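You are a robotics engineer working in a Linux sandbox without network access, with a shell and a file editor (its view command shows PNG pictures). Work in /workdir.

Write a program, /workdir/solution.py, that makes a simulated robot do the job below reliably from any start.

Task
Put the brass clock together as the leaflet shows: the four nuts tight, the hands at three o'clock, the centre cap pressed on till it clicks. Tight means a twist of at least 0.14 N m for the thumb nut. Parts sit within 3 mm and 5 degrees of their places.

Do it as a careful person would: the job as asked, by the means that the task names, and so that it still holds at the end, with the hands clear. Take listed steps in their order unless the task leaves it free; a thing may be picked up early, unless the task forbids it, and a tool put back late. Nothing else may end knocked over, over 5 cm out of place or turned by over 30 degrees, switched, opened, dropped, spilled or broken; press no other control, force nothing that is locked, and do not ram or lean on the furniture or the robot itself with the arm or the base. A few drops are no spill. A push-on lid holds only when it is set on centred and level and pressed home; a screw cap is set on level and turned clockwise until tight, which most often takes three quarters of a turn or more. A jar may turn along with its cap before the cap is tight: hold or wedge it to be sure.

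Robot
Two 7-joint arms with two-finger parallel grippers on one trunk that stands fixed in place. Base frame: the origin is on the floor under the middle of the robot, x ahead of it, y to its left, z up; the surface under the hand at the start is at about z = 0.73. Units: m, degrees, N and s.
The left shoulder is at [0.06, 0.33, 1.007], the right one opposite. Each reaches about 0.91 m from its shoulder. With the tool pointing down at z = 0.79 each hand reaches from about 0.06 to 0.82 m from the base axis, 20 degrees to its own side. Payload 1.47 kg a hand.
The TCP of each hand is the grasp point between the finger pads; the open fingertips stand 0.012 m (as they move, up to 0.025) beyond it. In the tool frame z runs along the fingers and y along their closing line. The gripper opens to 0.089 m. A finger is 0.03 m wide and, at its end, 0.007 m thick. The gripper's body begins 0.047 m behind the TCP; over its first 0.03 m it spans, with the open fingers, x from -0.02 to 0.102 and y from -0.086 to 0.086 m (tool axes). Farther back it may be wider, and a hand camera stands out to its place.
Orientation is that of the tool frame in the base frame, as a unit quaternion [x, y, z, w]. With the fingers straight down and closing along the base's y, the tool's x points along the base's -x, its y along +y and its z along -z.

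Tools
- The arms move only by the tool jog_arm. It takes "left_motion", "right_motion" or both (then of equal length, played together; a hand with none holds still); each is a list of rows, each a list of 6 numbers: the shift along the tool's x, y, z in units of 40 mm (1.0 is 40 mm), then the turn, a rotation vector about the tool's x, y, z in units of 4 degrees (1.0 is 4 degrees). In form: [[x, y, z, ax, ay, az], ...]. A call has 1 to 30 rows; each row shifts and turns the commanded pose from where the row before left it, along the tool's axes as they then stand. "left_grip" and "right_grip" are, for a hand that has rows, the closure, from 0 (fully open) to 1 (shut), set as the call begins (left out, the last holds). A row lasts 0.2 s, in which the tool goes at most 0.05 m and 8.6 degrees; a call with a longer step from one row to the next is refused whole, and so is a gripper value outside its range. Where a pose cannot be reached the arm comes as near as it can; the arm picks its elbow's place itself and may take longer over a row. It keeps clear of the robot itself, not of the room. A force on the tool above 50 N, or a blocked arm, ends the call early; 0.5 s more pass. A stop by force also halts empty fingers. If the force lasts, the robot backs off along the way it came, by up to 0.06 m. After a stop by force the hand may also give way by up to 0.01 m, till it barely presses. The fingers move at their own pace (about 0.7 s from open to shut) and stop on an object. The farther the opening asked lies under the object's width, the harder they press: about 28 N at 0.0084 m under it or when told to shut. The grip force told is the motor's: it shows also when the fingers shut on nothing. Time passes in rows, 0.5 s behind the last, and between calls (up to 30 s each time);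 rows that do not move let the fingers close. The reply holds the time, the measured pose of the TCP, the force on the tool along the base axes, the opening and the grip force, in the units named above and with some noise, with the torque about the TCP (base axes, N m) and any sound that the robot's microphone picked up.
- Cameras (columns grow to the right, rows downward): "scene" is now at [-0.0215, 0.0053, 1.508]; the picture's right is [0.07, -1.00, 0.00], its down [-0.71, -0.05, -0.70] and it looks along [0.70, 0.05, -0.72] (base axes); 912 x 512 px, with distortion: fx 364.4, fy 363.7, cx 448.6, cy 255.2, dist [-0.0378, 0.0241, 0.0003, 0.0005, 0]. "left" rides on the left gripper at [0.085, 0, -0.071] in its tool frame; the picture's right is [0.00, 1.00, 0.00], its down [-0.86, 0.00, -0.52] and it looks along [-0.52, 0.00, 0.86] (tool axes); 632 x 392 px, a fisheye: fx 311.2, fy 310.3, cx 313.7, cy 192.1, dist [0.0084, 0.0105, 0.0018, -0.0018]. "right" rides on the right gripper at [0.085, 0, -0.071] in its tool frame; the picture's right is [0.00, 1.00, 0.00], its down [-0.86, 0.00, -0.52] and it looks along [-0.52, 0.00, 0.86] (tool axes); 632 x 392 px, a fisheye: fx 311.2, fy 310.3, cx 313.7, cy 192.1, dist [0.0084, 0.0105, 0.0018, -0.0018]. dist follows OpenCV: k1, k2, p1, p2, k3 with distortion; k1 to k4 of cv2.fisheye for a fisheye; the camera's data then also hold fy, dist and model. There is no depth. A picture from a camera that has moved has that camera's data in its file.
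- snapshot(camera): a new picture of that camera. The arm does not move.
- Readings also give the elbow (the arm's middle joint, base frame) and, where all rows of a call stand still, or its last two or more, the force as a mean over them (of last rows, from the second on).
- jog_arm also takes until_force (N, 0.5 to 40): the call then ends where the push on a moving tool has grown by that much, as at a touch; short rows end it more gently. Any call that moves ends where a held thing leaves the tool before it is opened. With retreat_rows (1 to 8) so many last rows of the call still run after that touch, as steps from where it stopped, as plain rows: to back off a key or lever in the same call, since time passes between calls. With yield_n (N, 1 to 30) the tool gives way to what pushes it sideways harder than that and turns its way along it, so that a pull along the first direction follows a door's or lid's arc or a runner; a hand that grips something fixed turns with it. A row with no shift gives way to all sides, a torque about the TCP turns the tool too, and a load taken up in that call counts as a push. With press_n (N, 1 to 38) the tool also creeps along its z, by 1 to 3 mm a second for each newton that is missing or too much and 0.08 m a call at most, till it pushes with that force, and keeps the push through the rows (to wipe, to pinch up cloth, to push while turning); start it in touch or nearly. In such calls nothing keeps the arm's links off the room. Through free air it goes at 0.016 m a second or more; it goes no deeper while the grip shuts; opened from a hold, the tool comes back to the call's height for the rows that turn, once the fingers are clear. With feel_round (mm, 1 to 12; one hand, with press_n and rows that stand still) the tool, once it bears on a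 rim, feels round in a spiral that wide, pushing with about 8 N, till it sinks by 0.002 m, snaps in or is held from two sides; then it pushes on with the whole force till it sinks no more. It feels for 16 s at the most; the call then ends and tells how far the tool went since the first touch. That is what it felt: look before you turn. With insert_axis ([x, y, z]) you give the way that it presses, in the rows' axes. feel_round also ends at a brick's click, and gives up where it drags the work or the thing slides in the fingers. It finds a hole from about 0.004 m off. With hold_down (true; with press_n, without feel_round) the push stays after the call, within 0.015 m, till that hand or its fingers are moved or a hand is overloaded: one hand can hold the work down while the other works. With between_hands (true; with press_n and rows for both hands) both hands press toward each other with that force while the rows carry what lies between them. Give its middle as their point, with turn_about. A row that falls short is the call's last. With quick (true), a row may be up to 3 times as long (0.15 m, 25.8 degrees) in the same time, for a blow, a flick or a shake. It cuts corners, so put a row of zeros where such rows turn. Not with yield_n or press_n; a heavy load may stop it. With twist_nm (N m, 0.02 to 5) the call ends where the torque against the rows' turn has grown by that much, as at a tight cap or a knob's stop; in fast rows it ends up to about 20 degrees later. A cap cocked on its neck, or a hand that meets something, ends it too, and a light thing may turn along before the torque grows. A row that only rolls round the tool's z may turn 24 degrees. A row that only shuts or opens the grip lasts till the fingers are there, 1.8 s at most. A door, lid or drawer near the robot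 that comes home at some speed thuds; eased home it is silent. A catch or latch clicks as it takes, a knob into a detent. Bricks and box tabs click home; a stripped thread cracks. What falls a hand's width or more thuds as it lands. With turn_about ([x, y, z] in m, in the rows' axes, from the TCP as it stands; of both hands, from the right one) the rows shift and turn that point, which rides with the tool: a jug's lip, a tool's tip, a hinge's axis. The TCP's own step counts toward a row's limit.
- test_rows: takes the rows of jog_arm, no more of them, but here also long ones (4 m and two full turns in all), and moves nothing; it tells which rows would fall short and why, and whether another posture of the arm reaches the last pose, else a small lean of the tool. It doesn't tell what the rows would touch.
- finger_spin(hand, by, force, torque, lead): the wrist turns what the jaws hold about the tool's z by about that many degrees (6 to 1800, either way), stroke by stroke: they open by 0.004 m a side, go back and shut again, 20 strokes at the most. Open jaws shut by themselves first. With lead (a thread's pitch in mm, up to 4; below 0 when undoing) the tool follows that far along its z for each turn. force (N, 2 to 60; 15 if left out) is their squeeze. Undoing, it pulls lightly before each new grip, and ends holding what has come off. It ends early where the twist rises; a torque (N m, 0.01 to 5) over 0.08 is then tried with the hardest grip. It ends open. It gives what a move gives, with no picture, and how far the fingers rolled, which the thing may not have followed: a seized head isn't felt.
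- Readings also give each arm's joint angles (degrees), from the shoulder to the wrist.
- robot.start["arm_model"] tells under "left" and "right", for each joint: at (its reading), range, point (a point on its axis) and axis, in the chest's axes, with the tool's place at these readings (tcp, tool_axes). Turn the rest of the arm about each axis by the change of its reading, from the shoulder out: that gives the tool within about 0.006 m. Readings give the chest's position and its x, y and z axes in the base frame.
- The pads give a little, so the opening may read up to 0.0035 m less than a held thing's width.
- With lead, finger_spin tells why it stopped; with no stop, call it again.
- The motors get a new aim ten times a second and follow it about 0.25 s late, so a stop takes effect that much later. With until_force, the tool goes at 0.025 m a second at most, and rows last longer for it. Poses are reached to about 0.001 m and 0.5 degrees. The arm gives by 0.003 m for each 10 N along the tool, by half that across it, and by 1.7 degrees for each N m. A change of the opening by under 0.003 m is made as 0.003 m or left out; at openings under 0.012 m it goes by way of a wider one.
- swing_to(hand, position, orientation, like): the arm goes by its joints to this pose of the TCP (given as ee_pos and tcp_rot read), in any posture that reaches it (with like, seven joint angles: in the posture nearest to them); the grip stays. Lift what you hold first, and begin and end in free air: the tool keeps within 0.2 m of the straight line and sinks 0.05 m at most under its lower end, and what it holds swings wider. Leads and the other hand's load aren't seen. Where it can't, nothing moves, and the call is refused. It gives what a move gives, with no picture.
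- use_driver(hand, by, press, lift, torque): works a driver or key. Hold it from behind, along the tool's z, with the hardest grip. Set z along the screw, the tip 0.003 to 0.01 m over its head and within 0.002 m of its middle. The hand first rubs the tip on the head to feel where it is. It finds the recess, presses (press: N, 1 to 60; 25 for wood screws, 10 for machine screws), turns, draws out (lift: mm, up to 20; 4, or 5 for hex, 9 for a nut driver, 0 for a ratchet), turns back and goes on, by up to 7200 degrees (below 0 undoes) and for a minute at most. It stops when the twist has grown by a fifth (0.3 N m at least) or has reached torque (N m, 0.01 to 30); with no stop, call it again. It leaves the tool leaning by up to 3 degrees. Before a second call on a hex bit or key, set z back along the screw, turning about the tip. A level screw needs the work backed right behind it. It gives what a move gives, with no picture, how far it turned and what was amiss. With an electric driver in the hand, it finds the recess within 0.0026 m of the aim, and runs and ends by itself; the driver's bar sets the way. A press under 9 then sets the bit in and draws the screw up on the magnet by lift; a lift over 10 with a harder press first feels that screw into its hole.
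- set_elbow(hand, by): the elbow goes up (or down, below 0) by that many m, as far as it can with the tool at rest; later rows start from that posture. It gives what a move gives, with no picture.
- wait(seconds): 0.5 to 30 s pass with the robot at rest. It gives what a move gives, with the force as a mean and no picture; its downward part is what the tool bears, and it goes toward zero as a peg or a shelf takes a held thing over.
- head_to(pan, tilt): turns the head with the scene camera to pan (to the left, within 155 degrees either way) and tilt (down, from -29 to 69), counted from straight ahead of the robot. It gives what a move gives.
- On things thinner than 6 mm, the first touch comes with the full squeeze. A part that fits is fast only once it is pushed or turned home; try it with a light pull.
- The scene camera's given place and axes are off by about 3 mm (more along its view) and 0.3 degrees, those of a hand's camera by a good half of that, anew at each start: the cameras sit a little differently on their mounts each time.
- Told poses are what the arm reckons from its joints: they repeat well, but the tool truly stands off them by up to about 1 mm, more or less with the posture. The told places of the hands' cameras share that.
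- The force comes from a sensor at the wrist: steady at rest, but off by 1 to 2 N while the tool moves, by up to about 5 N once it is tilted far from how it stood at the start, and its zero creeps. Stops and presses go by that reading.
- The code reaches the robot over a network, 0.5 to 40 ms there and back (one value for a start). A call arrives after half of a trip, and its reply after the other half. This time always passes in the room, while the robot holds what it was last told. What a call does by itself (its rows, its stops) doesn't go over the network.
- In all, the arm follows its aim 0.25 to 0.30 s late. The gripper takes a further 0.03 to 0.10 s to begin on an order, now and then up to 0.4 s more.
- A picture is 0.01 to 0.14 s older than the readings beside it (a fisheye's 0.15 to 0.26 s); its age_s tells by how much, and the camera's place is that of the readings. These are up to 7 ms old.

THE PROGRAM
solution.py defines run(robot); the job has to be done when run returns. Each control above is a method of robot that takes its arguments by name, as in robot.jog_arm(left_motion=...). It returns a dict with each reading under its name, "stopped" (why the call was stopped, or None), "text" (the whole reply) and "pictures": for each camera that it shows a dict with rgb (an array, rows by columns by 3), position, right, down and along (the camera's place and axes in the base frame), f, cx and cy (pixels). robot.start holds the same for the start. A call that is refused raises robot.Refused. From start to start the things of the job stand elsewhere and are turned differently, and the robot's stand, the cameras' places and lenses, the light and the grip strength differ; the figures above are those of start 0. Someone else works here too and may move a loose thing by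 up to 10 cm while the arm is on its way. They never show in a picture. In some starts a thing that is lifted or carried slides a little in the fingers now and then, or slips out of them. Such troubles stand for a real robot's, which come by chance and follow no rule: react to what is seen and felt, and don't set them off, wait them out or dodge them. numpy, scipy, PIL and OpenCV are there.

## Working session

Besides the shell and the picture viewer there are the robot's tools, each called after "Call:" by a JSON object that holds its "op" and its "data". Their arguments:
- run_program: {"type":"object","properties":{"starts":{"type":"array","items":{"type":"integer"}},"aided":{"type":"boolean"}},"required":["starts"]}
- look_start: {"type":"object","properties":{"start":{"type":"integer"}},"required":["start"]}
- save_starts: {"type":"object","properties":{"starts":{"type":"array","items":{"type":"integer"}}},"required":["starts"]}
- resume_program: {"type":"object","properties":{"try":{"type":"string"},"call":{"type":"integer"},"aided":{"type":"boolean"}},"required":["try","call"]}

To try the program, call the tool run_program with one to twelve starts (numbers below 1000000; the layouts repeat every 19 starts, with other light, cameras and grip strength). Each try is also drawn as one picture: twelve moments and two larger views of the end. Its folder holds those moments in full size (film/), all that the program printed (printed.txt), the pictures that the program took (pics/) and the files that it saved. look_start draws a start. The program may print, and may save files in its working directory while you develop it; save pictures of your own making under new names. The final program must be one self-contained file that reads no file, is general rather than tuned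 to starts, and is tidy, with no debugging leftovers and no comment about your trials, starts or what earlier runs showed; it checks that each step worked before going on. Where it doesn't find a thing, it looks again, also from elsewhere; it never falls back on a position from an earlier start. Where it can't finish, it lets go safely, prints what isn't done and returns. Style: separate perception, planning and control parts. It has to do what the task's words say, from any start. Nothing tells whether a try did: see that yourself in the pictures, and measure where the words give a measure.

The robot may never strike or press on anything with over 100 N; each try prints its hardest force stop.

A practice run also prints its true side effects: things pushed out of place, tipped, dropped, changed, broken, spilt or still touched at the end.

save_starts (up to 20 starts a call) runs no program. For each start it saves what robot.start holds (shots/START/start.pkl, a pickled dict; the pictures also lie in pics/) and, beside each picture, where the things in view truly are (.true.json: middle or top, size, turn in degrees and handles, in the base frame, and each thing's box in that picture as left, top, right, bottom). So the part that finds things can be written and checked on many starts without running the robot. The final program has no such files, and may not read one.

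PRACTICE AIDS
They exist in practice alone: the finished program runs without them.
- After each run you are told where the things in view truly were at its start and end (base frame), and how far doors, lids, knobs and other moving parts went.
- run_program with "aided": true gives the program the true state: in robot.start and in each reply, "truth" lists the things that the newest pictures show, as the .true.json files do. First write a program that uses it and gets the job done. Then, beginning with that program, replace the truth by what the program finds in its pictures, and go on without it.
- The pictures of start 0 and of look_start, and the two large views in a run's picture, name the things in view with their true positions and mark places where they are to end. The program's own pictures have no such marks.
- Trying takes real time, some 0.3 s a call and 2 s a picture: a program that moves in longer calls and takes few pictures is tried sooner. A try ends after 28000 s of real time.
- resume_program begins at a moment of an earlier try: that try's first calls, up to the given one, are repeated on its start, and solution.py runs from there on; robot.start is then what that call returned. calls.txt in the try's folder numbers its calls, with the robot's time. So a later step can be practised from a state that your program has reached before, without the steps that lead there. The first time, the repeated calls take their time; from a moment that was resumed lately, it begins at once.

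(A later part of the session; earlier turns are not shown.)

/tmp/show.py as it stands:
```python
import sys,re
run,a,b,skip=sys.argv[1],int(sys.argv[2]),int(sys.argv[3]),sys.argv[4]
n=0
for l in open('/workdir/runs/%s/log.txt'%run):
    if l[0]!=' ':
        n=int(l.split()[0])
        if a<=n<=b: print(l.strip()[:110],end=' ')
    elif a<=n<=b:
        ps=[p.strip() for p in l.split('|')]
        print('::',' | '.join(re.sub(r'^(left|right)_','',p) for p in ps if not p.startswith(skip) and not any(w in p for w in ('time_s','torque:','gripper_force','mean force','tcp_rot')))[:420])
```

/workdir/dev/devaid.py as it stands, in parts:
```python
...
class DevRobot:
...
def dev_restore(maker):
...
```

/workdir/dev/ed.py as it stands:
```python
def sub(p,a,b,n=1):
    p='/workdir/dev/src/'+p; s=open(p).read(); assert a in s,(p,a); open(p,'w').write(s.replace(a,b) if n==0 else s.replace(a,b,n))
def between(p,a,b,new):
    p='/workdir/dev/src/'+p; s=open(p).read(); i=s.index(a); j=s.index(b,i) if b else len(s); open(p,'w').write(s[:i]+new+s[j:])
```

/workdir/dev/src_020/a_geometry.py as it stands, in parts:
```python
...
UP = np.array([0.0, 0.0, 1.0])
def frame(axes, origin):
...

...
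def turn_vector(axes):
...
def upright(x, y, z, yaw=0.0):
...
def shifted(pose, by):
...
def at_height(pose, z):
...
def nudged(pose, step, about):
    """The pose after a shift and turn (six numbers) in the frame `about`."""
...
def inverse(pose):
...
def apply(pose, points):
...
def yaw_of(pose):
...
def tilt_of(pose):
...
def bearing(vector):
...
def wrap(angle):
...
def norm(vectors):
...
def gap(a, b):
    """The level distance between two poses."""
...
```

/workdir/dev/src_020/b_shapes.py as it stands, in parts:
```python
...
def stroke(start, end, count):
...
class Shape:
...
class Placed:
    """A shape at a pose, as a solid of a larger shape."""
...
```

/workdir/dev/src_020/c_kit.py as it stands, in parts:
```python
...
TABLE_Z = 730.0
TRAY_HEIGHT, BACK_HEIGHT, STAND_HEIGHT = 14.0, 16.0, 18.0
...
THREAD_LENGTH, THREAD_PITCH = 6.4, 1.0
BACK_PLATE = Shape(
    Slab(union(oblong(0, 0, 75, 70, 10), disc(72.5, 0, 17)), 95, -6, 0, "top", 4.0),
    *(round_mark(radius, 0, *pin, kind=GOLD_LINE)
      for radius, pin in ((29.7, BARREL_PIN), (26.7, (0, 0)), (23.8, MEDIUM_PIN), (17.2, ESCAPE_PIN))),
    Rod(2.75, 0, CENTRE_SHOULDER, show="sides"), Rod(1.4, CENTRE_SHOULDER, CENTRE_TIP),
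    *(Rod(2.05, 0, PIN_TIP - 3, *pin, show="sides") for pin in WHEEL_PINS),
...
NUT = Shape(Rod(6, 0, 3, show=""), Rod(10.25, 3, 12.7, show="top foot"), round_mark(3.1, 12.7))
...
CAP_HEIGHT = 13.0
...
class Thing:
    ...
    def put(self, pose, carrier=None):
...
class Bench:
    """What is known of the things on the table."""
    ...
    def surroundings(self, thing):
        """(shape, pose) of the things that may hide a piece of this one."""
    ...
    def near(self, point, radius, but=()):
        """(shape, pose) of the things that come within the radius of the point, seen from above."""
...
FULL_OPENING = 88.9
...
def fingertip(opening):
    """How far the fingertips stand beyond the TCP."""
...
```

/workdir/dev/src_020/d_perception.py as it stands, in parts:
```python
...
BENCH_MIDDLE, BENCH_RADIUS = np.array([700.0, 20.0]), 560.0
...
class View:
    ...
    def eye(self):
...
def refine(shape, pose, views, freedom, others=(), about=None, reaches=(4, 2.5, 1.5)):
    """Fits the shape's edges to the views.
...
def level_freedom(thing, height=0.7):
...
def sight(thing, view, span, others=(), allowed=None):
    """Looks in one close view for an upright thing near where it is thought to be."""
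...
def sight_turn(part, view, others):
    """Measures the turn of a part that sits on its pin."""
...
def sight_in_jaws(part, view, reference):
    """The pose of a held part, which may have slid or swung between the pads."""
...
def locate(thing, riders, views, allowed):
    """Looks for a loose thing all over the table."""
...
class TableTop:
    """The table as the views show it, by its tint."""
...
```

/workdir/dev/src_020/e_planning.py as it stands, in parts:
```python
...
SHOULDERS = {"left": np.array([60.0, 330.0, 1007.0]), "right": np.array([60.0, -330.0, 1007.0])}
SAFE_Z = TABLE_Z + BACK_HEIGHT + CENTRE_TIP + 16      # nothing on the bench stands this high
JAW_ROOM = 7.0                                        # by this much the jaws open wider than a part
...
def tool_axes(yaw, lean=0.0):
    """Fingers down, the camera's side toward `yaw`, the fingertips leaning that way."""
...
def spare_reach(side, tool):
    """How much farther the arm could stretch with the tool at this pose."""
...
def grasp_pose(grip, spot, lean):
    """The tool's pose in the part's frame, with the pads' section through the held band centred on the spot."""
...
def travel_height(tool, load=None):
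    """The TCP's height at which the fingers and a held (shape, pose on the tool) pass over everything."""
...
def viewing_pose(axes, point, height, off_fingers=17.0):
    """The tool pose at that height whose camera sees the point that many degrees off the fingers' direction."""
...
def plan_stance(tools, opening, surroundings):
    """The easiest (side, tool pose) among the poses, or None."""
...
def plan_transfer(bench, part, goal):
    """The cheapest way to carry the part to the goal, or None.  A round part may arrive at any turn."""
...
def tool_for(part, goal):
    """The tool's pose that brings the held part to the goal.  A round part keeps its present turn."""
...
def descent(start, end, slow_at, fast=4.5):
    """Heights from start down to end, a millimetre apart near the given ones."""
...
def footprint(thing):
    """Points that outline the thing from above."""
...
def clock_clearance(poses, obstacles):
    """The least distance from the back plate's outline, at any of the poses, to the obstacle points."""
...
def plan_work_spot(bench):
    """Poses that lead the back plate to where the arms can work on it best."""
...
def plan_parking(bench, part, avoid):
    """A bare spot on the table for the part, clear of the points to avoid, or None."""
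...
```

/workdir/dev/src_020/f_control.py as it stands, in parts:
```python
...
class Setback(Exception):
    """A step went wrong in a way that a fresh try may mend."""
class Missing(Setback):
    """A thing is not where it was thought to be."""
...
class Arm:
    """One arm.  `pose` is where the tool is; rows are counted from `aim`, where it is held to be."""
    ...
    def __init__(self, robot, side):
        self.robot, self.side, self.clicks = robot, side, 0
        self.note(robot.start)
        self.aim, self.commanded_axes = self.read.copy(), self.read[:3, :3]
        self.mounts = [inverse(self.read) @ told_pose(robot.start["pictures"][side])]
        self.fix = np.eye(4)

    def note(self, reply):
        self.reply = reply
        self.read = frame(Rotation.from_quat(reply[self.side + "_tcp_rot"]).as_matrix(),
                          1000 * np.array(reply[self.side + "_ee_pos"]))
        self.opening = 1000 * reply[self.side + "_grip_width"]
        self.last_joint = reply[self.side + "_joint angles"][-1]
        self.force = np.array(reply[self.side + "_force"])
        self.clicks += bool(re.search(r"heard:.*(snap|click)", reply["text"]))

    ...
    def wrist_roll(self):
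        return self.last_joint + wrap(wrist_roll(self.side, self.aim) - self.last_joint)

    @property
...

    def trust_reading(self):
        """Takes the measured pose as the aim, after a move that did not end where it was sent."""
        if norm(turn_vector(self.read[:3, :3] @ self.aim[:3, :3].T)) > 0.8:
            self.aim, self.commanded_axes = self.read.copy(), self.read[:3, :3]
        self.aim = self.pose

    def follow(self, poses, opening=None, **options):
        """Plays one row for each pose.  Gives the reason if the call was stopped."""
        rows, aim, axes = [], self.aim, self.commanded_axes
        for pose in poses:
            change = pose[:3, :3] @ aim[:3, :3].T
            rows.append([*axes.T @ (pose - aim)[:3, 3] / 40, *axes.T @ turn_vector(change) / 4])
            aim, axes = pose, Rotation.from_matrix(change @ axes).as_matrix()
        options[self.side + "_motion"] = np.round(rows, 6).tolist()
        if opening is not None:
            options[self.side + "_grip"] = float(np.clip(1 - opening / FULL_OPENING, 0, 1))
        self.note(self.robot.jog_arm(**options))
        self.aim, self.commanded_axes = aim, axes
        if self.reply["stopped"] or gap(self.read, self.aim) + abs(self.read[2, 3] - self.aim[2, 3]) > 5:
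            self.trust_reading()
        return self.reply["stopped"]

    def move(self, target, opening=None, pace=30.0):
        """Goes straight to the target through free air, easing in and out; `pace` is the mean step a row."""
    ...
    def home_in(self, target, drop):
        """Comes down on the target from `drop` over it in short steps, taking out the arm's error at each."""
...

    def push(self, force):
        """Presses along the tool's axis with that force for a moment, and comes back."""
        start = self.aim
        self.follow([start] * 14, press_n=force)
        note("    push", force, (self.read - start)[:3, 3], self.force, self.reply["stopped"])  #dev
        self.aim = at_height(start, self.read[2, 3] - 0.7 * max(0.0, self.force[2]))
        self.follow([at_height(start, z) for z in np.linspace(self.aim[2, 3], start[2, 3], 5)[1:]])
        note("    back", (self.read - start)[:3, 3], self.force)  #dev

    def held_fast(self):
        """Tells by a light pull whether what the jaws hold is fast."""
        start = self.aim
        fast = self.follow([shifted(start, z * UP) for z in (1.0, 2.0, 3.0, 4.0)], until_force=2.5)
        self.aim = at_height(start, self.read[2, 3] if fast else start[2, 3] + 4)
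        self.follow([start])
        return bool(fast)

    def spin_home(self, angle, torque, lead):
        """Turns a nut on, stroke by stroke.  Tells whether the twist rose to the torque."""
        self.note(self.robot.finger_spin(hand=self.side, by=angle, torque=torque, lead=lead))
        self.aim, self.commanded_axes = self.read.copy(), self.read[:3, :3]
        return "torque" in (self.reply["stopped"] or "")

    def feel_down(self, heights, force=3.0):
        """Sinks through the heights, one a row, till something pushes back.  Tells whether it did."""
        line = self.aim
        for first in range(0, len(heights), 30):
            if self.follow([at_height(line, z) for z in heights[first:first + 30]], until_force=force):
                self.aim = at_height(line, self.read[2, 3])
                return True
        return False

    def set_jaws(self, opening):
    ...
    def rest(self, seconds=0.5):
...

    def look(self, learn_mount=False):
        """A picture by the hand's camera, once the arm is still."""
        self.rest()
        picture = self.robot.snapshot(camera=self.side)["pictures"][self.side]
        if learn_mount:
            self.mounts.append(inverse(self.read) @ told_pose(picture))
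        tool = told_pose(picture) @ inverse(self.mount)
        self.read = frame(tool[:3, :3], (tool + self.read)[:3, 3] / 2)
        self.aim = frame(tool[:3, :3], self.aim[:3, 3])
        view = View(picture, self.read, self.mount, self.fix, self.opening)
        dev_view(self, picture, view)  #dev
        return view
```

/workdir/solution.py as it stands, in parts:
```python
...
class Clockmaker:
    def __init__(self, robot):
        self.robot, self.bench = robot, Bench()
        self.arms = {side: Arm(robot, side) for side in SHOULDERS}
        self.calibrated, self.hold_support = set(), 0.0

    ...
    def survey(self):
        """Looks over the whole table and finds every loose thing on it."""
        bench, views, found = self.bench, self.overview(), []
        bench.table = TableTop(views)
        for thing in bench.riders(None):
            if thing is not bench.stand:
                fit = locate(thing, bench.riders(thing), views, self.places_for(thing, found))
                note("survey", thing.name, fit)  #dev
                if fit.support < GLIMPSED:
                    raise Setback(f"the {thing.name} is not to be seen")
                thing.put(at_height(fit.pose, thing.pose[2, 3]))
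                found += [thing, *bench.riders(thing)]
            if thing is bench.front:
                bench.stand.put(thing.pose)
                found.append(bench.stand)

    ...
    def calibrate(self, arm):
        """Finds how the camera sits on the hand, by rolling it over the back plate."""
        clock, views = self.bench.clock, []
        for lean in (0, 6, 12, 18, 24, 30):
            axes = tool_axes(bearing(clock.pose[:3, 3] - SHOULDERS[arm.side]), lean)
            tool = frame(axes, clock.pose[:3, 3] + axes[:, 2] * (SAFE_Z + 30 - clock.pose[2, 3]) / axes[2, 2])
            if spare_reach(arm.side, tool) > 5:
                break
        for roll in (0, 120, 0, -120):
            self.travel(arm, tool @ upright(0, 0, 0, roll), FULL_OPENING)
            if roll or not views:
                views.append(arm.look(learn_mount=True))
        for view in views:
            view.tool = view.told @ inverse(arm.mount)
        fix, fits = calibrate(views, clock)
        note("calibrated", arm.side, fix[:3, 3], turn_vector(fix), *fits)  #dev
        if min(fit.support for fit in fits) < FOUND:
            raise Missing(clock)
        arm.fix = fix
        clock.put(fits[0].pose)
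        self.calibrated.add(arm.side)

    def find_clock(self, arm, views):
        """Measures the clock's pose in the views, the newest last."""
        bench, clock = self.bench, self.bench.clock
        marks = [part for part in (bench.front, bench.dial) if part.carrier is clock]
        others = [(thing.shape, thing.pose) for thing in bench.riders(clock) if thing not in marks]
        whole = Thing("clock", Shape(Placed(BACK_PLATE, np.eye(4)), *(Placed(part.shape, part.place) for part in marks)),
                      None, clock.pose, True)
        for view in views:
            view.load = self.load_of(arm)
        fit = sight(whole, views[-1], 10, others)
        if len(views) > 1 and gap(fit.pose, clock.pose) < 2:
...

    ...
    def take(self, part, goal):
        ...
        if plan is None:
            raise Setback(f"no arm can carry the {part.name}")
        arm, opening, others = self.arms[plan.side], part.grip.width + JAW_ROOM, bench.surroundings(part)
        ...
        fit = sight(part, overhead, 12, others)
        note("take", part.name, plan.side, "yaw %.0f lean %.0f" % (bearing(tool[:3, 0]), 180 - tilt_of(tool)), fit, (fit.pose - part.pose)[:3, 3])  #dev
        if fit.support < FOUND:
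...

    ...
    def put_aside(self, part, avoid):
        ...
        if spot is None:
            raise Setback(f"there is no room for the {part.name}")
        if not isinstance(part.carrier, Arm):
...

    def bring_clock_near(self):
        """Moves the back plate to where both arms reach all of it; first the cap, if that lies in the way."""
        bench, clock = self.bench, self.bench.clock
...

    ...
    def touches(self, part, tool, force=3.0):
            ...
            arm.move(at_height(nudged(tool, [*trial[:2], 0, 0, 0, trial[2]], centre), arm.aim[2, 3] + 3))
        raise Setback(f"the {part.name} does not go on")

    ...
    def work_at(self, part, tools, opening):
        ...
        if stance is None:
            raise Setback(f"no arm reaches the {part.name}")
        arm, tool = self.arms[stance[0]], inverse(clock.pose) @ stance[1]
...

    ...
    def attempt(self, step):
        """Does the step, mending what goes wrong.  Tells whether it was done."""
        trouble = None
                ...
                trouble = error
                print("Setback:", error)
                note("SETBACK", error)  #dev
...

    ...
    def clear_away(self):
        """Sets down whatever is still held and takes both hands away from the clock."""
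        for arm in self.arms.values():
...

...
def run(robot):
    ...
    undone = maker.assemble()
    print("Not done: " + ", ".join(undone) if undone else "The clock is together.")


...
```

```bash
cd /workdir; sed -i "s#p='/workdir/dev/src/'+p;#p='/workdir/dev/src/'+p.replace('.py','')+'.py';#" dev/ed.py; python /tmp/e.py; cat > /tmp/e.py <<'E'
exec(open('/workdir/dev/ed.py').read())
sub('f_control','''        self.fix = np.eye(4)

''','''        self.fix, self.calibrated = np.eye(4), False

''')
sub('f_control','''        self.last_joint = reply''','''        self.wound = reply''')
sub('f_control','''        return self.last_joint + wrap(wrist_roll(self.side, self.aim) - self.last_joint)
''','''        """The tool's roll from the arm's plane, counted past half a turn where the wrist is wound that far."""
        return wrap(wrist_roll(self.side, self.aim) + self.wound) - self.wound
''')
sub('f_control','''    def trust_reading(self):
        """Takes the measured pose as the aim, after a move that did not end where it was sent."""
        if norm(turn_vector(self.read[:3, :3] @ self.aim[:3, :3].T)) > 0.8:
            self.aim, self.commanded_axes = self.read.copy(), self.read[:3, :3]
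        self.aim = self.pose
''','''    def trust_reading(self, tolerance=0.8):
        """Takes the measured pose as the aim, after a move that did not end where it was sent."""
        if norm(turn_vector(self.read[:3, :3] @ self.aim[:3, :3].T)) >= tolerance:
            self.aim, self.commanded_axes = self.read.copy(), self.read[:3, :3]
        self.aim = self.pose
''')
sub('f_control','''        self.aim, self.commanded_axes = aim, axes
        if self.reply["stopped"] or gap(self.read, self.aim) + abs(self.read[2, 3] - self.aim[2, 3]) > 5:
            self.trust_reading()
        return self.reply["stopped"]
''','''        self.aim, self.commanded_axes, stopped = aim, axes, self.reply["stopped"] or ""
        if stopped or norm((self.read - self.aim)[:3, 3]) > 5:
            self.trust_reading(0.0 if "now the measured one" in stopped else 0.8)
        if "left the tool" in stopped:
            raise Setback(f"what the {self.side} hand held has slipped out")
        return stopped
''')
between('f_control','    def push(self','    def held_fast','''    def press(self, rows, **options):
        """Presses downward for so many still rows; the aim is then where the tool would go if nothing held it."""
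        self.follow([self.aim] * rows, **options)
        self.aim = at_height(self.pose, self.read[2, 3] - 0.7 * max(0.0, self.force[2]))

    def push(self, force):
        """Presses with that force for a moment, and comes back."""
        start = self.aim
        self.press(14, press_n=force)
        note("    push", force, (self.read - start)[:3, 3], self.force, self.reply["stopped"])  #dev
        self.move(start, pace=6.0)

    def feel_round(self, radius):
        """Feels round under a light push for the way in, sinks as far as it goes, and eases off."""
        self.press(2, press_n=6.0, feel_round=radius, insert_axis=(self.commanded_axes.T @ -UP).tolist())
        self.follow([self.pose])

''')
between('f_control','    def spin_home','    def feel_down','''    def spin_home(self, angle, torque, lead):
        """Turns a nut on, stroke by stroke.  Gives the reason if that ended early."""
        self.note(self.robot.finger_spin(hand=self.side, by=angle, torque=torque, lead=lead))
        self.trust_reading(0.0)
        return self.reply["stopped"] or ""

''')
sub('f_control','''    def look(self, learn_mount=False):''','''    def look(self):''')
sub('f_control','''        if learn_mount:
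''','''        if not self.calibrated:
''')
s=open('/workdir/dev/src/f_control.py').read()
s+='''class Rig:
    """Both arms, and how they get about over the bench."""
    RESTING = {"left": frame(tool_axes(0), [500, 360, 960]), "right": frame(tool_axes(0), [500, -360, 960])}

    def __init__(self, robot, bench):
        self.bench, self.arms = bench, {side: Arm(robot, side) for side in SHOULDERS}

    def held_by(self, arm):
        return next(iter(self.bench.riders(arm)), None)

    def load_of(self, arm):
        part = self.held_by(arm)
        return part and (part.shape, part.place)

    def arm_over(self, thing):
        """The arm that is over the thing, or None."""
        return next((arm for arm in self.arms.values() if gap(arm.pose, thing.pose) < 60), None)

    def clicks(self):
        return sum(arm.clicks for arm in self.arms.values())

    def get_ready(self):
        for arm in self.arms.values():
            arm.swing(self.RESTING[arm.side])

    def rise(self, arm):
        height = travel_height(arm.aim, self.load_of(arm))
        if arm.aim[2, 3] < height - 2:
            arm.move(at_height(arm.aim, height), pace=15.0)

    def withdraw(self, arm):
        resting = self.RESTING[arm.side]
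        if norm((arm.aim - resting)[:3, 3]) > 10:
            self.rise(arm)
            arm.move(resting)
            arm.swing(resting)

    def travel(self, arm, target, opening=None):
        """Brings the arm over everything to the target, with the other arm out of its way."""
        for other in self.arms.values():
            if other is not arm:
                self.withdraw(other)
        self.rise(arm)
        if self.held_by(arm):
            arm.move(target, pace=20.0)
        else:
            arm.move(target, opening)

    def look(self, arm):
        view = arm.look()
        view.load = self.load_of(arm)
        return view

    def look_at(self, arm, axes, point, opening=None, off_fingers=17.0):
        """A view of the point from just over everything, by a tool with those axes."""
        height = travel_height(frame(axes, 0), self.load_of(arm))
        self.travel(arm, viewing_pose(axes, point, height, off_fingers), opening)
        return self.look(arm)

    def look_ahead(self, arm, spot):
        """A wide view of the table ahead of the spot."""
        tool = frame(tool_axes(0, 42), spot)
        self.travel(arm, at_height(tool, max(spot[2], travel_height(tool, self.load_of(arm)))), FULL_OPENING)
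        return self.look(arm)

    def reach_down(self, arm, tool, opening, top):
        """Brings the open jaws down to the tool pose, round a thing whose top is at that height."""
        arm.move(at_height(tool, arm.aim[2, 3]), opening)
        clear = max(top, tool[2, 3] - 20) + travel_height(tool) - SAFE_Z + 3
        arm.home_in(at_height(tool, clear), min(10.0, arm.aim[2, 3] - clear))
        if arm.feel_down(descent(clear, tool[2, 3], [tool[2, 3]], 2.5)) and arm.pose[2, 3] > tool[2, 3] + 1.5:
            raise Setback("the fingers met something on their way down")


'''
open('/workdir/dev/src/f_control.py','w').write(s)
E
python /tmp/e.py; tail -32 dev/src/f_control.py | head -5; sed -n '/def look(self):/,/^class Rig/p' dev/src/f_control.py
cat > dev/src/g_job.py <<'E'
# =============================================================================
# The job: finding things, handling them, and the leaflet's steps
# =============================================================================

# The least share of a thing's edges that must be borne out for it to count as seen:
GLIMPSED = 0.3                    # from afar, or half hidden
FOUND = 0.45                      # among other parts
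CLEAR = 0.55                      # by itself, from close over it

NUT_TORQUE = 0.2                  # N m
TRIES = 6


class Lookout:
    """Finds the things and keeps the bench's picture of them true."""
    SURVEY_SPOTS = (("left", (560, 80, 970)), ("left", (550, 300, 970)), ("right", (560, -250, 970)))

    def __init__(self, rig):
        self.rig, self.bench, self.overviews = rig, rig.bench, 0

    def overview(self):
        """Pictures that together show the whole table; from other spots each time."""
        shift = ([0, 0, 0], [-50, -40, 0], [-50, 40, 0])[self.overviews % 3]
        self.overviews += 1
        views = [self.rig.look_ahead(self.rig.arms[side], np.add(spot, shift)) for side, spot in self.SURVEY_SPOTS]
        self.bench.table = TableTop(views)
        return views

    def survey(self):
        """Looks over the whole table and finds every loose thing on it."""
        bench, views, taken = self.bench, self.overview(), []
        for thing in (*bench.trays, bench.clock, bench.front, bench.dial, bench.cap):
            level, riders = thing.pose[2, 3], bench.riders(thing)
            fit = locate(thing, riders, views, np.r_[BENCH_MIDDLE, level], BENCH_RADIUS, free_places(bench.table, thing, taken))
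            note("survey", thing.name, fit)  #dev
            if fit.support < GLIMPSED:
                raise Setback(f"the {thing.name} is not to be seen")
            thing.put(at_height(fit.pose, level))
            if thing is bench.front:
                bench.stand.put(thing.pose)
                riders = [bench.stand]
            taken += [footprint(found) for found in (thing, *riders)]

    def find(self, thing):
        """Looks for a thing that is not where it was: twice near there, and after that all over the table."""
        bench, tray = self.bench, thing.carrier
        thing.misses.append(thing.pose)
        last_seen = thing.misses[0][:3, 3]
        views = self.overview()
        views.append(self.rig.look_ahead(self.rig.arms[best_placed(last_seen)],
                                         [np.clip(last_seen[0] - 130, 440, 640), last_seen[1], 910]))
        if tray in bench.trays:
            fit = self.seek(tray, views, tray.pose[:3, 3], 130)
            if fit.support > CLEAR and gap(fit.pose, tray.pose) > 6:
                return tray.put(fit.pose)
        middle, span = (last_seen[:2], 130) if len(thing.misses) < 3 else (BENCH_MIDDLE, BENCH_RADIUS)
        surfaces = [(None, TABLE_Z + thing.base)]
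        if thing is bench.front:
            surfaces.append((None, bench.stand.pose[2, 3]))
        elif thing in bench.parts:
            surfaces += [(tray, tray.pose[2, 3]) for tray in bench.trays]
        fits = [(self.seek(thing, views, np.r_[middle, level], span, tray), tray) for tray, level in surfaces]
        fit, tray = max(fits, key=lambda entry: entry[0].support)
        note("find", thing.name, *[f for f, _ in fits], "was", thing.pose)  #dev
        if fit.support > GLIMPSED:
            thing.put(fit.pose, tray)

    def seek(self, thing, views, centre, span, tray=None):
        """The likeliest place for the thing on a tray, or on the table, that no other thing takes up."""
        bench, riders = self.bench, self.bench.riders(thing)
        own = [thing, tray, *riders, *map(self.rig.held_by, self.rig.arms.values()), thing is bench.front and bench.stand]
        taken = [footprint(other) for other in bench.things if other not in own]
        taken += [pose[None, :2, 3] for pose in thing.misses[1:]]
        fit = locate(thing, riders, views, centre, span, free_places(bench.table, thing, taken, tray))
        return replace(fit, pose=at_height(fit.pose, centre[2]))

    def calibrate(self, side):
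        """Finds how the camera sits on the hand, by rolling it over the back plate."""
        arm, clock, views = self.rig.arms[side], self.bench.clock, []
        for lean in (0, 6, 12, 18, 24, 30):
            axes = tool_axes(bearing(clock.pose[:3, 3] - SHOULDERS[side]), lean)
            tool = frame(axes, clock.pose[:3, 3] + axes[:, 2] * (SAFE_Z + 30 - clock.pose[2, 3]) / axes[2, 2])
            if spare_reach(side, tool) > 5:
                break
        for roll in (0, 120, 0, -120):
            self.rig.travel(arm, tool @ upright(0, 0, 0, roll), FULL_OPENING)
            if roll or not views:
                views.append(arm.look())
        for view in views:
            view.tool = view.told @ inverse(arm.mount)
        fix, fits = calibrate(views, clock)
        note("calibrated", side, fix[:3, 3], turn_vector(fix), *fits)  #dev
        if min(fit.support for fit in fits) < FOUND:
            raise Missing(clock)
        arm.fix, arm.calibrated = fix, True
        clock.put(fits[0].pose)

    def find_clock(self, views):
        """Measures the clock's pose in the views, the newest last."""
        bench, clock = self.bench, self.bench.clock
        marks = [part for part in (bench.front, bench.dial) if part.carrier is clock]
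        others = bench.fitted(but=marks)
        whole = replace(clock, shape=Shape(Placed(BACK_PLATE, np.eye(4)), *(Placed(part.shape, part.place) for part in marks)))
        fit = sight(whole, views[-1], 12, others)
        if len(views) > 1 and gap(fit.pose, clock.pose) < 2:
            fit = refine(whole.shape, at_height(fit.pose, clock.pose[2, 3]), views, level_freedom(clock, 0.4), others, reaches=(1.5,))
            fit = refine(whole.shape, fit.pose, views[-1:], [1, 1, 0, 0, 0, 1], others, reaches=(1.5,))
        note("  clock", fit, (fit.pose - clock.pose)[:3, 3])  #dev
        if fit.support < FOUND:
            raise Missing(clock)
        clock.put(upright(*fit.pose[:2, 3], TABLE_Z + BACK_HEIGHT, yaw_of(fit.pose)))
        clock.misses.clear()

    def views_of(self, part, yaws=(0, 45, -45)):
        """Views of a part on the clock, from one side after another; the clock's pose is renewed with each."""
        for yaw in yaws:
            if yaw is None:
                view = self.rig.look(self.rig.arm_over(part))
            else:
                arm = self.rig.arm_over(part) or self.rig.arms[best_placed(part.pose[:3, 3])]
                view = self.rig.look_at(arm, tool_axes(yaw), part.pose[:3, 3], FULL_OPENING)
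            self.find_clock([view])
            yield view

    def check_seat(self, part, allowance=4.5):
        """Makes sure that the part is on its pin, and no higher over its seat than the allowance."""
        for view in self.views_of(part, [None] * bool(self.rig.arm_over(part)) + [0, 45, -45]):
            fit = sight_on_seat(part, view, self.bench.fitted(but=[part]))
            note("  seated", fit.support, fit.count, inverse(part.pose) @ fit.pose)  #dev
            if fit.support > GLIMPSED and abs(fit.pose[2, 3] - part.pose[2, 3]) < allowance:
                return
        raise Missing(part)

    def measure_turns(self, parts, yaws):
        """Measures how far the parts are turned on their pins."""
        for view in self.views_of(parts[0], yaws):
            fits = [sight_turn(part, view, self.bench.fitted(but=[part])) for part in parts]
            for part, fit in zip(parts, fits):  #dev
                note("  turn", part.name, fit.support, fit.count, inverse(self.bench.seat_of(part)) @ fit.pose)  #dev
            if min(fit.support for fit in fits) > FOUND:
                for part, fit in zip(parts, fits):
                    part.place = upright(*part.seat[:3, 3], yaw_of(inverse(self.bench.clock.pose) @ fit.pose))
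                return
        raise Setback(f"the {parts[0].name} is not to be seen")

    def follow_in_jaws(self, part, view):
        """Follows a held part that has slid."""
        arm = part.carrier
        part.put(arm.pose @ inverse(view.tool) @ sight_in_jaws(part, view).pose, arm)


class Handler:
    """Takes things, carries them and sets them down."""

    def __init__(self, rig, lookout):
        self.rig, self.bench, self.lookout = rig, rig.bench, lookout

    def take(self, part, plan):
        """Picks the part up as planned."""
        if plan is None:
            raise Setback(f"no arm can carry the {part.name}")
        arm, opening, others = self.rig.arms[plan.side], part.grip.width + JAW_ROOM, self.bench.surroundings(part)
        resting, middle = part.pose[2, 3], apply(part.pose, [0, 0, part.shape.top / 2])
        overhead = self.rig.look_at(arm, (part.pose @ plan.grasp)[:3, :3], middle, opening + 20, 17.0 + part.shape.radius / 8)
        fit = sight(part, overhead, 12, others)
        note("take", part.name, plan.side, "yaw %.0f lean %.0f" % (bearing(overhead.tool[:3, 0]), 180 - tilt_of(overhead.tool)), fit, (fit.pose - part.pose)[:3, 3])  #dev
        if fit.support < CLEAR:
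            raise Missing(part)
        part.put(at_height(fit.pose, resting), part.carrier)
        part.misses.clear()
        tool = part.pose @ plan.grasp
        self.rig.reach_down(arm, tool, opening, resting + part.shape.top)
        arm.set_jaws(0)
        gripped = arm.look()
        fit = sight(part, gripped, 6, others)
        fit = refine(part.shape, at_height(fit.pose, (fit.pose[2, 3] + resting) / 2), [gripped],
                     [1, 1, 0, 0, 0, part.keyed], others, reaches=(1.5,))
        note("  gripped", "w %.1f" % arm.opening, "off", apply(inverse(tool), arm.pose[:3, 3]), "F", arm.force, fit, "moved", (fit.pose - part.pose)[:3, 3])  #dev
        if not part.grip.fits(arm.opening) or fit.support < GLIMPSED:
            raise Missing(part)
        arm.aim = arm.pose
        part.origin, part.clarity = (part.carrier, part.place), fit.support
        part.put(fit.pose, arm)
        note("  in hand", apply(part.place, [0, 0, part.grip.height]), "plan", apply(inverse(plan.grasp), [0, 0, part.grip.height]))  #dev

    def lift(self, arm):
        """Draws a held part slowly off its peg, then up over everything."""
        if arm.aim[2, 3] < SAFE_Z:
            arm.move(shifted(arm.aim, 30 * UP), pace=6.0)
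        self.rig.rise(arm)

    def let_go(self, arm, part, pose, carrier):
        part.put(pose, carrier)
        arm.set_jaws(part.grip.width + JAW_ROOM)
        arm.move(shifted(arm.aim, (part.grip.depth + part.shape.top - part.grip.height + 8) * UP), pace=8.0)
        self.rig.rise(arm)

    def set_on_table(self, part, spot):
        arm, tool = part.carrier, tool_for(part, spot)
        arm.move(shifted(tool, min(8.0, arm.aim[2, 3] - tool[2, 3]) * UP), pace=15.0)
        arm.feel_down(np.arange(arm.aim[2, 3] - 1, tool[2, 3] - 6, -1.0))
        self.let_go(arm, part, upright(*part.pose[:2, 3], spot[2, 3], yaw_of(part.pose)), None)

    def put_aside(self, part, avoid, sides=tuple(SHOULDERS)):
        """Carries the part to a bare spot on the table, clear of the points to avoid and in reach of one of those arms."""
        held = isinstance(part.carrier, Arm)
        for spot in islice(plan_parking(self.bench, part, avoid, [part.carrier.side] if held else sides), 0, 60, 5):
            plan = None if held else plan_transfer(self.bench, part, spot)
            if held or plan:
                break
        else:
            raise Setback(f"there is no room for the {part.name}")
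        note("park", spot)  #dev
        if not held:
            self.take(part, plan)
            spot = plan.goal
        arm = part.carrier
        self.lift(arm)
        self.rig.travel(arm, at_height(spot @ inverse(part.place), arm.aim[2, 3]))
        self.set_on_table(part, spot)

    def fetch(self, part):
        """Takes the part so that it can go on its seat; by way of the table, if neither arm reaches both ends."""
        bench, seat = self.bench, self.bench.seat_of(part)
        leans = (0,) if part in bench.nuts else None
        plan = plan_transfer(bench, part, seat, leans)
        if plan is None:
            self.put_aside(part, footprint(bench.clock), [best_placed(seat[:3, 3])])
            plan = plan_transfer(bench, part, seat, leans)
        self.take(part, plan)
        part.seat = inverse(bench.clock.pose) @ plan.goal

    def bring_to_pin(self, part):
        """Brings the part to just over its pin, and lines the two up by sight."""
        if not isinstance(part.carrier, Arm):
            self.fetch(part)
        arm, seat = part.carrier, self.bench.seat_of(part)
        self.lift(arm)
        views = [self.rig.look_at(arm, (seat @ inverse(part.place))[:3, :3], apply(seat, [0, 0, part.gates[0] / 2]))]
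        tool = self.line_up(part, views)
        arm.move(at_height(tool, arm.aim[2, 3]), pace=15.0)
        arm.move(shifted(tool, min(part.gates[0] + 12, arm.aim[2, 3] - tool[2, 3]) * UP), pace=10.0)
        tool = self.line_up(part, views + [self.rig.look(arm)])
        arm.home_in(shifted(tool, (part.gates[0] + 2.5) * UP), 7.0)

    def line_up(self, part, views):
        """The tool's pose with the held part on its seat, as the views show the two."""
        self.lookout.follow_in_jaws(part, views[-1])
        views[-1].load = self.rig.load_of(part.carrier)
        self.lookout.find_clock(views)
        return tool_for(part, self.bench.seat_of(part))

    def height_left(self, part):
        return part.pose[2, 3] - self.bench.seat_of(part)[2, 3]

    def sink(self, part, force):
        """Lowers the held part till it is pushed back with that force.  Gives its height over the seat."""
        arm = part.carrier
        floor = arm.pose[2, 3] - self.height_left(part)
        arm.feel_down(descent(arm.aim[2, 3], floor - 2 - force / 2, [floor + gate for gate in (0, *part.gates)]), force)
        note("  sink", force, (part.pose - self.bench.seat_of(part))[:3, 3], "F", arm.force)  #dev
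        return self.height_left(part)

    def lower_on(self, part):
        """Lowers the held part to its seat: lightly, then firmly, and where it has caught, feeling round."""
        slack = np.clip(min(part.gates) - 1.5, 1.5, 5.0)
        for radius in (2.5, 2.5, 4.0, None):
            if self.sink(part, 3.0) < 1.5 or self.sink(part, 8.0) < slack:
                return
            self.lookout.follow_in_jaws(part, self.rig.look(part.carrier))
            if self.height_left(part) < slack:
                return
            if radius:
                part.carrier.feel_round(radius)
                note("  FEEL", (part.pose - self.bench.seat_of(part))[:3, 3], part.carrier.force)  #dev
        raise Setback(f"the {part.name} does not go on")

    def start_thread(self, nut):
        """Turns the held nut back on its stud, then forward under a light push, till the thread has taken."""
        arm = nut.carrier
        for number in range(4):
            if self.sink(nut, 3.0) > THREAD_LENGTH + 1 and self.sink(nut, 8.0) > THREAD_LENGTH + 1 and number:
                arm.feel_round(2.5)
            arm.roll(-155 - arm.wound)
            start = arm.aim  #dev
            jammed = arm.roll(310, twist_nm=0.1, press_n=4)
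            fast = not jammed and arm.held_fast()
            note("  thread", jammed, fast, (arm.pose - start)[:3, 3], arm.force, arm.wound)  #dev
            if fast:
                return
            arm.roll(-155 - arm.wound)
            arm.move(shifted(arm.aim, 2 * UP))
            arm.roll(-arm.wound)
        raise Setback(f"the thread of {nut.name} does not take")

    def stand_over(self, part, tools, opening):
        """Chooses among tool poses in the part's frame, and looks there.  Gives the arm and the pose."""
        stance = plan_stance([part.pose @ tool for tool in tools], opening, self.bench.near(part.pose[:3, 3], 130, but=[part]))
        if stance is None:
            raise Setback(f"no arm reaches the {part.name}")
        arm, tool = self.rig.arms[stance[0]], inverse(part.pose) @ stance[1]
        self.lookout.find_clock([self.rig.look_at(arm, stance[1][:3, :3], part.pose[:3, 3], opening + 20)])
        return arm, part.pose @ tool

    def lead(self, part):
        """Turns a part on its pin to where it should point: the anchor held by its tube, a hand loosely by its blade."""
        handle, loose = part.handle, part in self.bench.hands
        arm, tool = self.stand_over(part, [grasp_pose(handle, spot, lean) for spot in handle.spots for lean in handle.leans], 20)
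        self.rig.reach_down(arm, tool, 20, part.pose[2, 3] + (2 if loose else part.shape.top))
        arm.set_jaws(handle.width + 1.2 if loose else 0)
        swing = yaw_of(inverse(part.place) @ part.seat)
        swing += 0.8 * np.sign(swing) * loose
        arm.follow([nudged(arm.aim, [0, 0, 0, 0, 0, share * swing], part.pose)
                    for share in np.linspace(0, 1, int(abs(swing) / 2) + 3)], until_force=4.0)
        note("  led", swing, arm.opening, arm.force, arm.reply["stopped"])  #dev
        arm.set_jaws(handle.width + 8)
        part.place = part.seat
        self.rig.rise(arm)

    def free_hands(self):
        """After a setback: lifts both hands clear.  Gives a part that has slipped out and must be sought, if any."""
        sought = None
        for arm in self.rig.arms.values():
            arm.rest()
            arm.trust_reading()
            part = self.rig.held_by(arm)
            if part is not None and not part.grip.fits(arm.opening):
                note("LOST", part.name, part.pose)  #dev
                sought = None if self.guess_fall(part) else part
                arm.look()  #dev
            elif part is self.bench.clock:
                self.set_on_table(part, upright(*part.pose[:2, 3], TABLE_Z + part.base, yaw_of(part.pose)))
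            if self.rig.held_by(arm) is None and arm.aim[2, 3] < SAFE_Z + 20:
                arm.set_jaws(min(arm.opening + JAW_ROOM, FULL_OPENING))
            self.lift(arm)
        return sought

    def guess_fall(self, part):
        """Reckons where a part that slipped out has come down.  Tells whether that is on its pin or where it came from."""
        lost = part.pose
        part.carrier, part.place = part.origin
        if part.seat is not None and gap(lost, self.bench.seat_of(part)) < 4:
            part.carrier, part.place = self.bench.clock, part.seat
        elif gap(lost, part.pose) > 20:
            part.put(upright(*lost[:2, 3], TABLE_Z + part.base, yaw_of(lost)))
            return False
        return True


class Clockmaker:
    """The leaflet's steps.  Each checks its outcome, and may be begun anew after a setback."""

    def __init__(self, robot):
        self.robot, self.bench = robot, Bench()
        self.rig = Rig(robot, self.bench)
        self.lookout = Lookout(self.rig)
        self.handler = Handler(self.rig, self.lookout)
        self.clicks_before_cap = 0

    def bring_clock_near(self):
        """Moves the back plate to where both arms reach all of it; first the cap, if that lies in the way."""
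        bench, clock = self.bench, self.bench.clock
        way = plan_work_spot(bench)
        note("way", *way)  #dev
        if not way:
            return
        poses = [pose for a, b in zip([clock.pose] + way, way) for pose in between(a, b)]
        if isinstance(bench.cap.carrier, Arm) or clock_clearance(poses, footprint(bench.cap)) < 22:
            self.handler.put_aside(bench.cap, np.concatenate([apply(pose, BACK_PLATE.cloud)[::5, :2] for pose in poses]))
        self.handler.take(clock, plan_transfer(bench, clock, way[-1]))
        for pose in [clock.pose] + way:
            clock.carrier.move(shifted(pose, 4 * UP) @ inverse(clock.place), pace=10.0)
        self.handler.set_on_table(clock, way[-1])

    def put_on(self, part):
        if part.carrier is not self.bench.clock:
            self.handler.bring_to_pin(part)
            self.handler.lower_on(part)
            self.handler.let_go(part.carrier, part, self.bench.seat_of(part), self.bench.clock)
        self.lookout.check_seat(part)

    def screw_on(self, nut):
        handler, clock, opening = self.handler, self.bench.clock, nut.grip.width + JAW_ROOM
        grasps = [grasp_pose(nut.grip, spot, 0) for spot in nut.grip.spots]
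        if nut.carrier is clock:
            self.lookout.check_seat(nut, THREAD_LENGTH + 4)
            arm, tool = handler.stand_over(nut, grasps, opening)
            self.rig.reach_down(arm, shifted(tool, 2 * UP), opening, nut.pose[2, 3] + NUT.top + THREAD_LENGTH)
        else:
            handler.bring_to_pin(nut)
            handler.start_thread(nut)
            arm = nut.carrier
            nut.put(self.bench.seat_of(nut), clock)
            arm.set_jaws(opening)
            arm.move(at_height(arm.aim, (nut.pose @ grasps[0])[2, 3] + THREAD_LENGTH - 2))
        for _ in range(3):
            stopped = arm.spin_home(1080, NUT_TORQUE, THREAD_PITCH)
            note("  spin", arm.pose[:3, 3] - nut.pose[:3, 3], arm.force, arm.wound, arm.opening, arm.reply["text"].split("\n")[-3:])  #dev
            if stopped:
                break
        arm.set_jaws(opening)
        arm.roll(-arm.wound)
        handler.let_go(arm, nut, nut.pose, clock)
        if "torque" not in stopped:
            raise Setback(f"{nut.name} has not come tight")
        self.lookout.check_seat(nut)

    def point(self, parts, yaws):
        """Looks at parts that turn on their pins, and leads one that is off till all point as they should."""
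        for _ in range(8):
            self.lookout.measure_turns(parts, yaws)
            astray = [part for part in parts if abs(yaw_of(inverse(part.seat) @ part.place)) > 2.2]
            if not astray:
                return
            self.handler.lead(astray[0])
        raise Setback(f"the {astray[0].name} does not stay as it is set")

    def press_cap_on(self):
        """Sets the cap on, and presses on its top with the shut fingertips, harder each time, till it clicks."""
        cap = self.bench.cap
        if cap.carrier is not self.bench.clock:
            self.clicks_before_cap = self.rig.clicks()
        self.put_on(cap)
        tools = [frame(tool_axes(yaw), (CAP_HEIGHT + fingertip(0)) * UP) for yaw in range(-180, 180, 15)]
        arm, tool = self.handler.stand_over(cap, tools, 0)
        arm.move(at_height(tool, arm.aim[2, 3]), 0)
        arm.home_in(shifted(tool, 8 * UP), 5.0)
        touched = arm.feel_down(np.arange(tool[2, 3] + 7, tool[2, 3] - 8, -1.0))
        note("  cap top", touched, (arm.pose - tool)[:3, 3])  #dev
        for force in (15, 25, 32, 38):
            if touched and self.rig.clicks() == self.clicks_before_cap:
                arm.push(force)
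        arm.move(shifted(arm.aim, 20 * UP), pace=8.0)
        if self.rig.clicks() == self.clicks_before_cap:
            raise Setback("the cap has not clicked")

    def clear_away(self):
        """Sets down whatever is still held and takes both hands away from the clock."""
        self.handler.free_hands()
        for part in filter(None, map(self.rig.held_by, self.rig.arms.values())):
            self.handler.put_aside(part, footprint(self.bench.clock))
        for arm in self.rig.arms.values():
            self.rig.withdraw(arm)

    def steps(self):
        bench = self.bench

        def fitting(*parts):
            return [(f"put on the {part.name}", partial(self.put_on, part)) for part in parts]

        set_hands = partial(self.point, bench.hands, (-45, 0, 45))
        return [("get the arms ready", self.rig.get_ready),
                ("find the parts", self.lookout.survey),
                ("calibrate the left camera", partial(self.lookout.calibrate, "left")),
                ("bring the back plate near", self.bring_clock_near),
                ("calibrate the right camera", partial(self.lookout.calibrate, "right")),
                *fitting(*bench.wheels, *bench.pillars),
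                ("set the anchor straight", partial(self.point, [bench.anchor], (0, 45, -45))),
                *fitting(bench.front),
                *((f"screw on {nut.name}", partial(self.screw_on, nut)) for nut in bench.nuts),
                *fitting(bench.dial, bench.hour_wheel, *bench.hands),
                ("set the hands to three o'clock", set_hands),
                ("press the cap on", self.press_cap_on),
                ("check the hands", set_hands)]

    def attempt(self, step):
        """Does the step, mending what goes wrong.  Tells whether it was done."""
        trouble = None
        for _ in range(TRIES):
            try:
                if trouble is not None:
                    sought = self.handler.free_hands() or getattr(trouble, "thing", None)
                    if sought is not None:
                        self.lookout.find(sought)
                step()
                return True
            except (Setback, self.robot.Refused) as error:
                trouble = error
                print("Setback:", error)
                note("SETBACK", error)  #dev
        return False


def run(robot):
    robot = DevRobot(robot)  #dev
    maker = Clockmaker(robot)
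    dev_restore(maker)  #dev
    undone = maker.steps()
    undone = dev_steps(maker, undone)  #dev
    try:
        while undone and maker.attempt(undone[0][1]):
            undone.pop(0)
    finally:
        cleared = maker.attempt(maker.clear_away)
        names = [name for name, _ in undone] + ["take the hands away"] * (not cleared)
        print("Not done: " + "; ".join(names) if names else "The clock is together.")
        note("END", names[:1])  #dev
E
```

```text
        self.rise(arm)
        if self.held_by(arm):
            arm.move(target, pace=20.0)
        else:
            arm.move(target, opening)
    def look(self):
        """A picture by the hand's camera, once the arm is still."""
        self.rest()
        picture = self.robot.snapshot(camera=self.side)["pictures"][self.side]
        if not self.calibrated:
            self.mounts.append(inverse(self.read) @ told_pose(picture))
        tool = told_pose(picture) @ inverse(self.mount)
        self.read = frame(tool[:3, :3], (tool + self.read)[:3, 3] / 2)
        self.aim = frame(tool[:3, :3], self.aim[:3, 3])
        view = View(picture, self.read, self.mount, self.fix, self.opening)
        dev_view(self, picture, view)  #dev
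        return view


class Rig:
```

```bash
cd /workdir; python /tmp/show.py 019_start9 478 484 right | cut -c1-330; python /tmp/show.py 019_start1 846 851 left | cut -c1-330; grep -h "thread" runs/01[89]_*/notes.txt | awk '{print $4,$5}' | sort | uniq -c
```

```text
478 jog_arm {'until_force': 3.0, 'left_motion': 14} :: ee_pos: [0.6707, 0.0783, 0.8304] | force: [0.8, 0.5, 0.1] | grip_width: 0.0211 | joint angles: [15.5, 46.4, 10.5, 72.6, -8.8, 61.8, -2.3] | stopped in row 8 (left hand): the force on the tool changed by as much as was asked; the commanded pose now lies on the row's line, as 
479 jog_arm {'left_motion': 8} :: ee_pos: [0.6709, 0.0783, 0.8301] | force: [0.2, 0.7, -0.7] | grip_width: 0.0221 | joint angles: [35.7, 47.2, -20.2, 73.5, 17.2, 61.6, 151.2]
480 jog_arm {'twist_nm': 0.1, 'press_n': 4, 'left_motion': 14} :: ee_pos: [0.6713, 0.0784, 0.8292] | force: [-1.3, 1.1, 2.9] | grip_width: 0.0221 | joint angles: [-1.0, 51.3, 36.6, 73.0, -31.0, 64.5, -144.3]
481 jog_arm {'until_force': 2.5, 'left_motion': 4} :: ee_pos: [0.6713, 0.0784, 0.8292] | force: [0.5, 0.5, -0.6] | grip_width: 0.0221 | joint angles: [-1.0, 51.3, 36.5, 73.0, -30.9, 64.5, -144.1] | stopped in row 4 (left hand): the force on the tool changed by as much as was asked; the commanded pose now lies on the row's line, 
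482 jog_arm {'left_motion': 1} :: ee_pos: [0.6713, 0.0784, 0.8292] | force: [0.5, 0.5, -0.3] | grip_width: 0.0221 | joint angles: [-1.0, 51.3, 36.5, 73.0, -30.9, 64.5, -144.1]
483 finger_spin {'hand': 'left', 'by': 1080, 'torque': 0.2, 'lead': 1.0} :: ee_pos: [0.6707, 0.0785, 0.8279] | force: [0.6, 0.7, -0.1] | grip_width: 0.0336 | joint angles: [0.7, 50.2, 33.2, 73.6, -27.8, 63.1, -145.9] | fingers rolled: 1080.0 | strokes: 7
484 finger_spin {'hand': 'left', 'by': 1080, 'torque': 0.2, 'lead': 1.0} :: ee_pos: [0.6705, 0.0797, 0.8265] | force: [0.7, 0.9, -0.3] | grip_width: 0.0336 | joint angles: [19.9, 45.1, 3.4, 75.0, -2.5, 59.0, 5.8] | fingers rolled: 783.0 | strokes: 7 | stopped: the twist at the wrist rose to the torque asked for
846 jog_arm {'until_force': 3.0, 'right_motion': 15} :: ee_pos: [0.6875, -0.0527, 0.8336] | force: [0.1, 0.5, 0.4] | grip_width: 0.022 | joint angles: [18.1, 52.9, 10.2, 60.6, -8.6, 67.0, 9.7] | stopped in row 7 (right hand): the force on the tool changed by as much as was asked; the commanded pose now lies on the row's line, as
847 jog_arm {'right_motion': 8} :: ee_pos: [0.688, -0.054, 0.8335] | force: [0.1, 0.4, -0.6] | grip_width: 0.022 | joint angles: [4.6, 57.8, 36.1, 59.6, -31.5, 71.2, -146.7]
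848 jog_arm {'twist_nm': 0.1, 'press_n': 4, 'right_motion': 14} :: ee_pos: [0.6884, -0.0541, 0.8336] | force: [-0.1, -0.9, 4.2] | grip_width: 0.022 | joint angles: [34.4, 53.9, -19.4, 60.7, 17.1, 67.6, 152.9]
849 jog_arm {'until_force': 2.5, 'right_motion': 4} :: ee_pos: [0.6875, -0.0529, 0.8334] | force: [0.2, 0.3, 0.5] | grip_width: 0.022 | joint angles: [34.5, 53.9, -19.4, 60.6, 17.0, 67.8, 152.8] | stopped in row 4 (right hand): the force on the tool changed by as much as was asked; the commanded pose now lies on the row's line, 
850 jog_arm {'right_motion': 1} :: ee_pos: [0.6875, -0.0529, 0.8334] | force: [-0.2, 0.4, 0.2] | grip_width: 0.022 | joint angles: [34.5, 53.9, -19.3, 60.6, 17.0, 67.9, 152.8]
851 finger_spin {'hand': 'right', 'by': 1080, 'torque': 0.2, 'lead': 1.0} :: ee_pos: [0.6872, -0.0529, 0.8305] | force: [0.1, 0.4, 0.0] | grip_width: 0.0 | joint angles: [17.2, 53.2, 11.7, 60.9, -9.9, 66.8, -15.5] | fingers rolled: 0.0 | strokes: 0 | stopped: the grip shut on nothing
      3 None False
     28 None True
```

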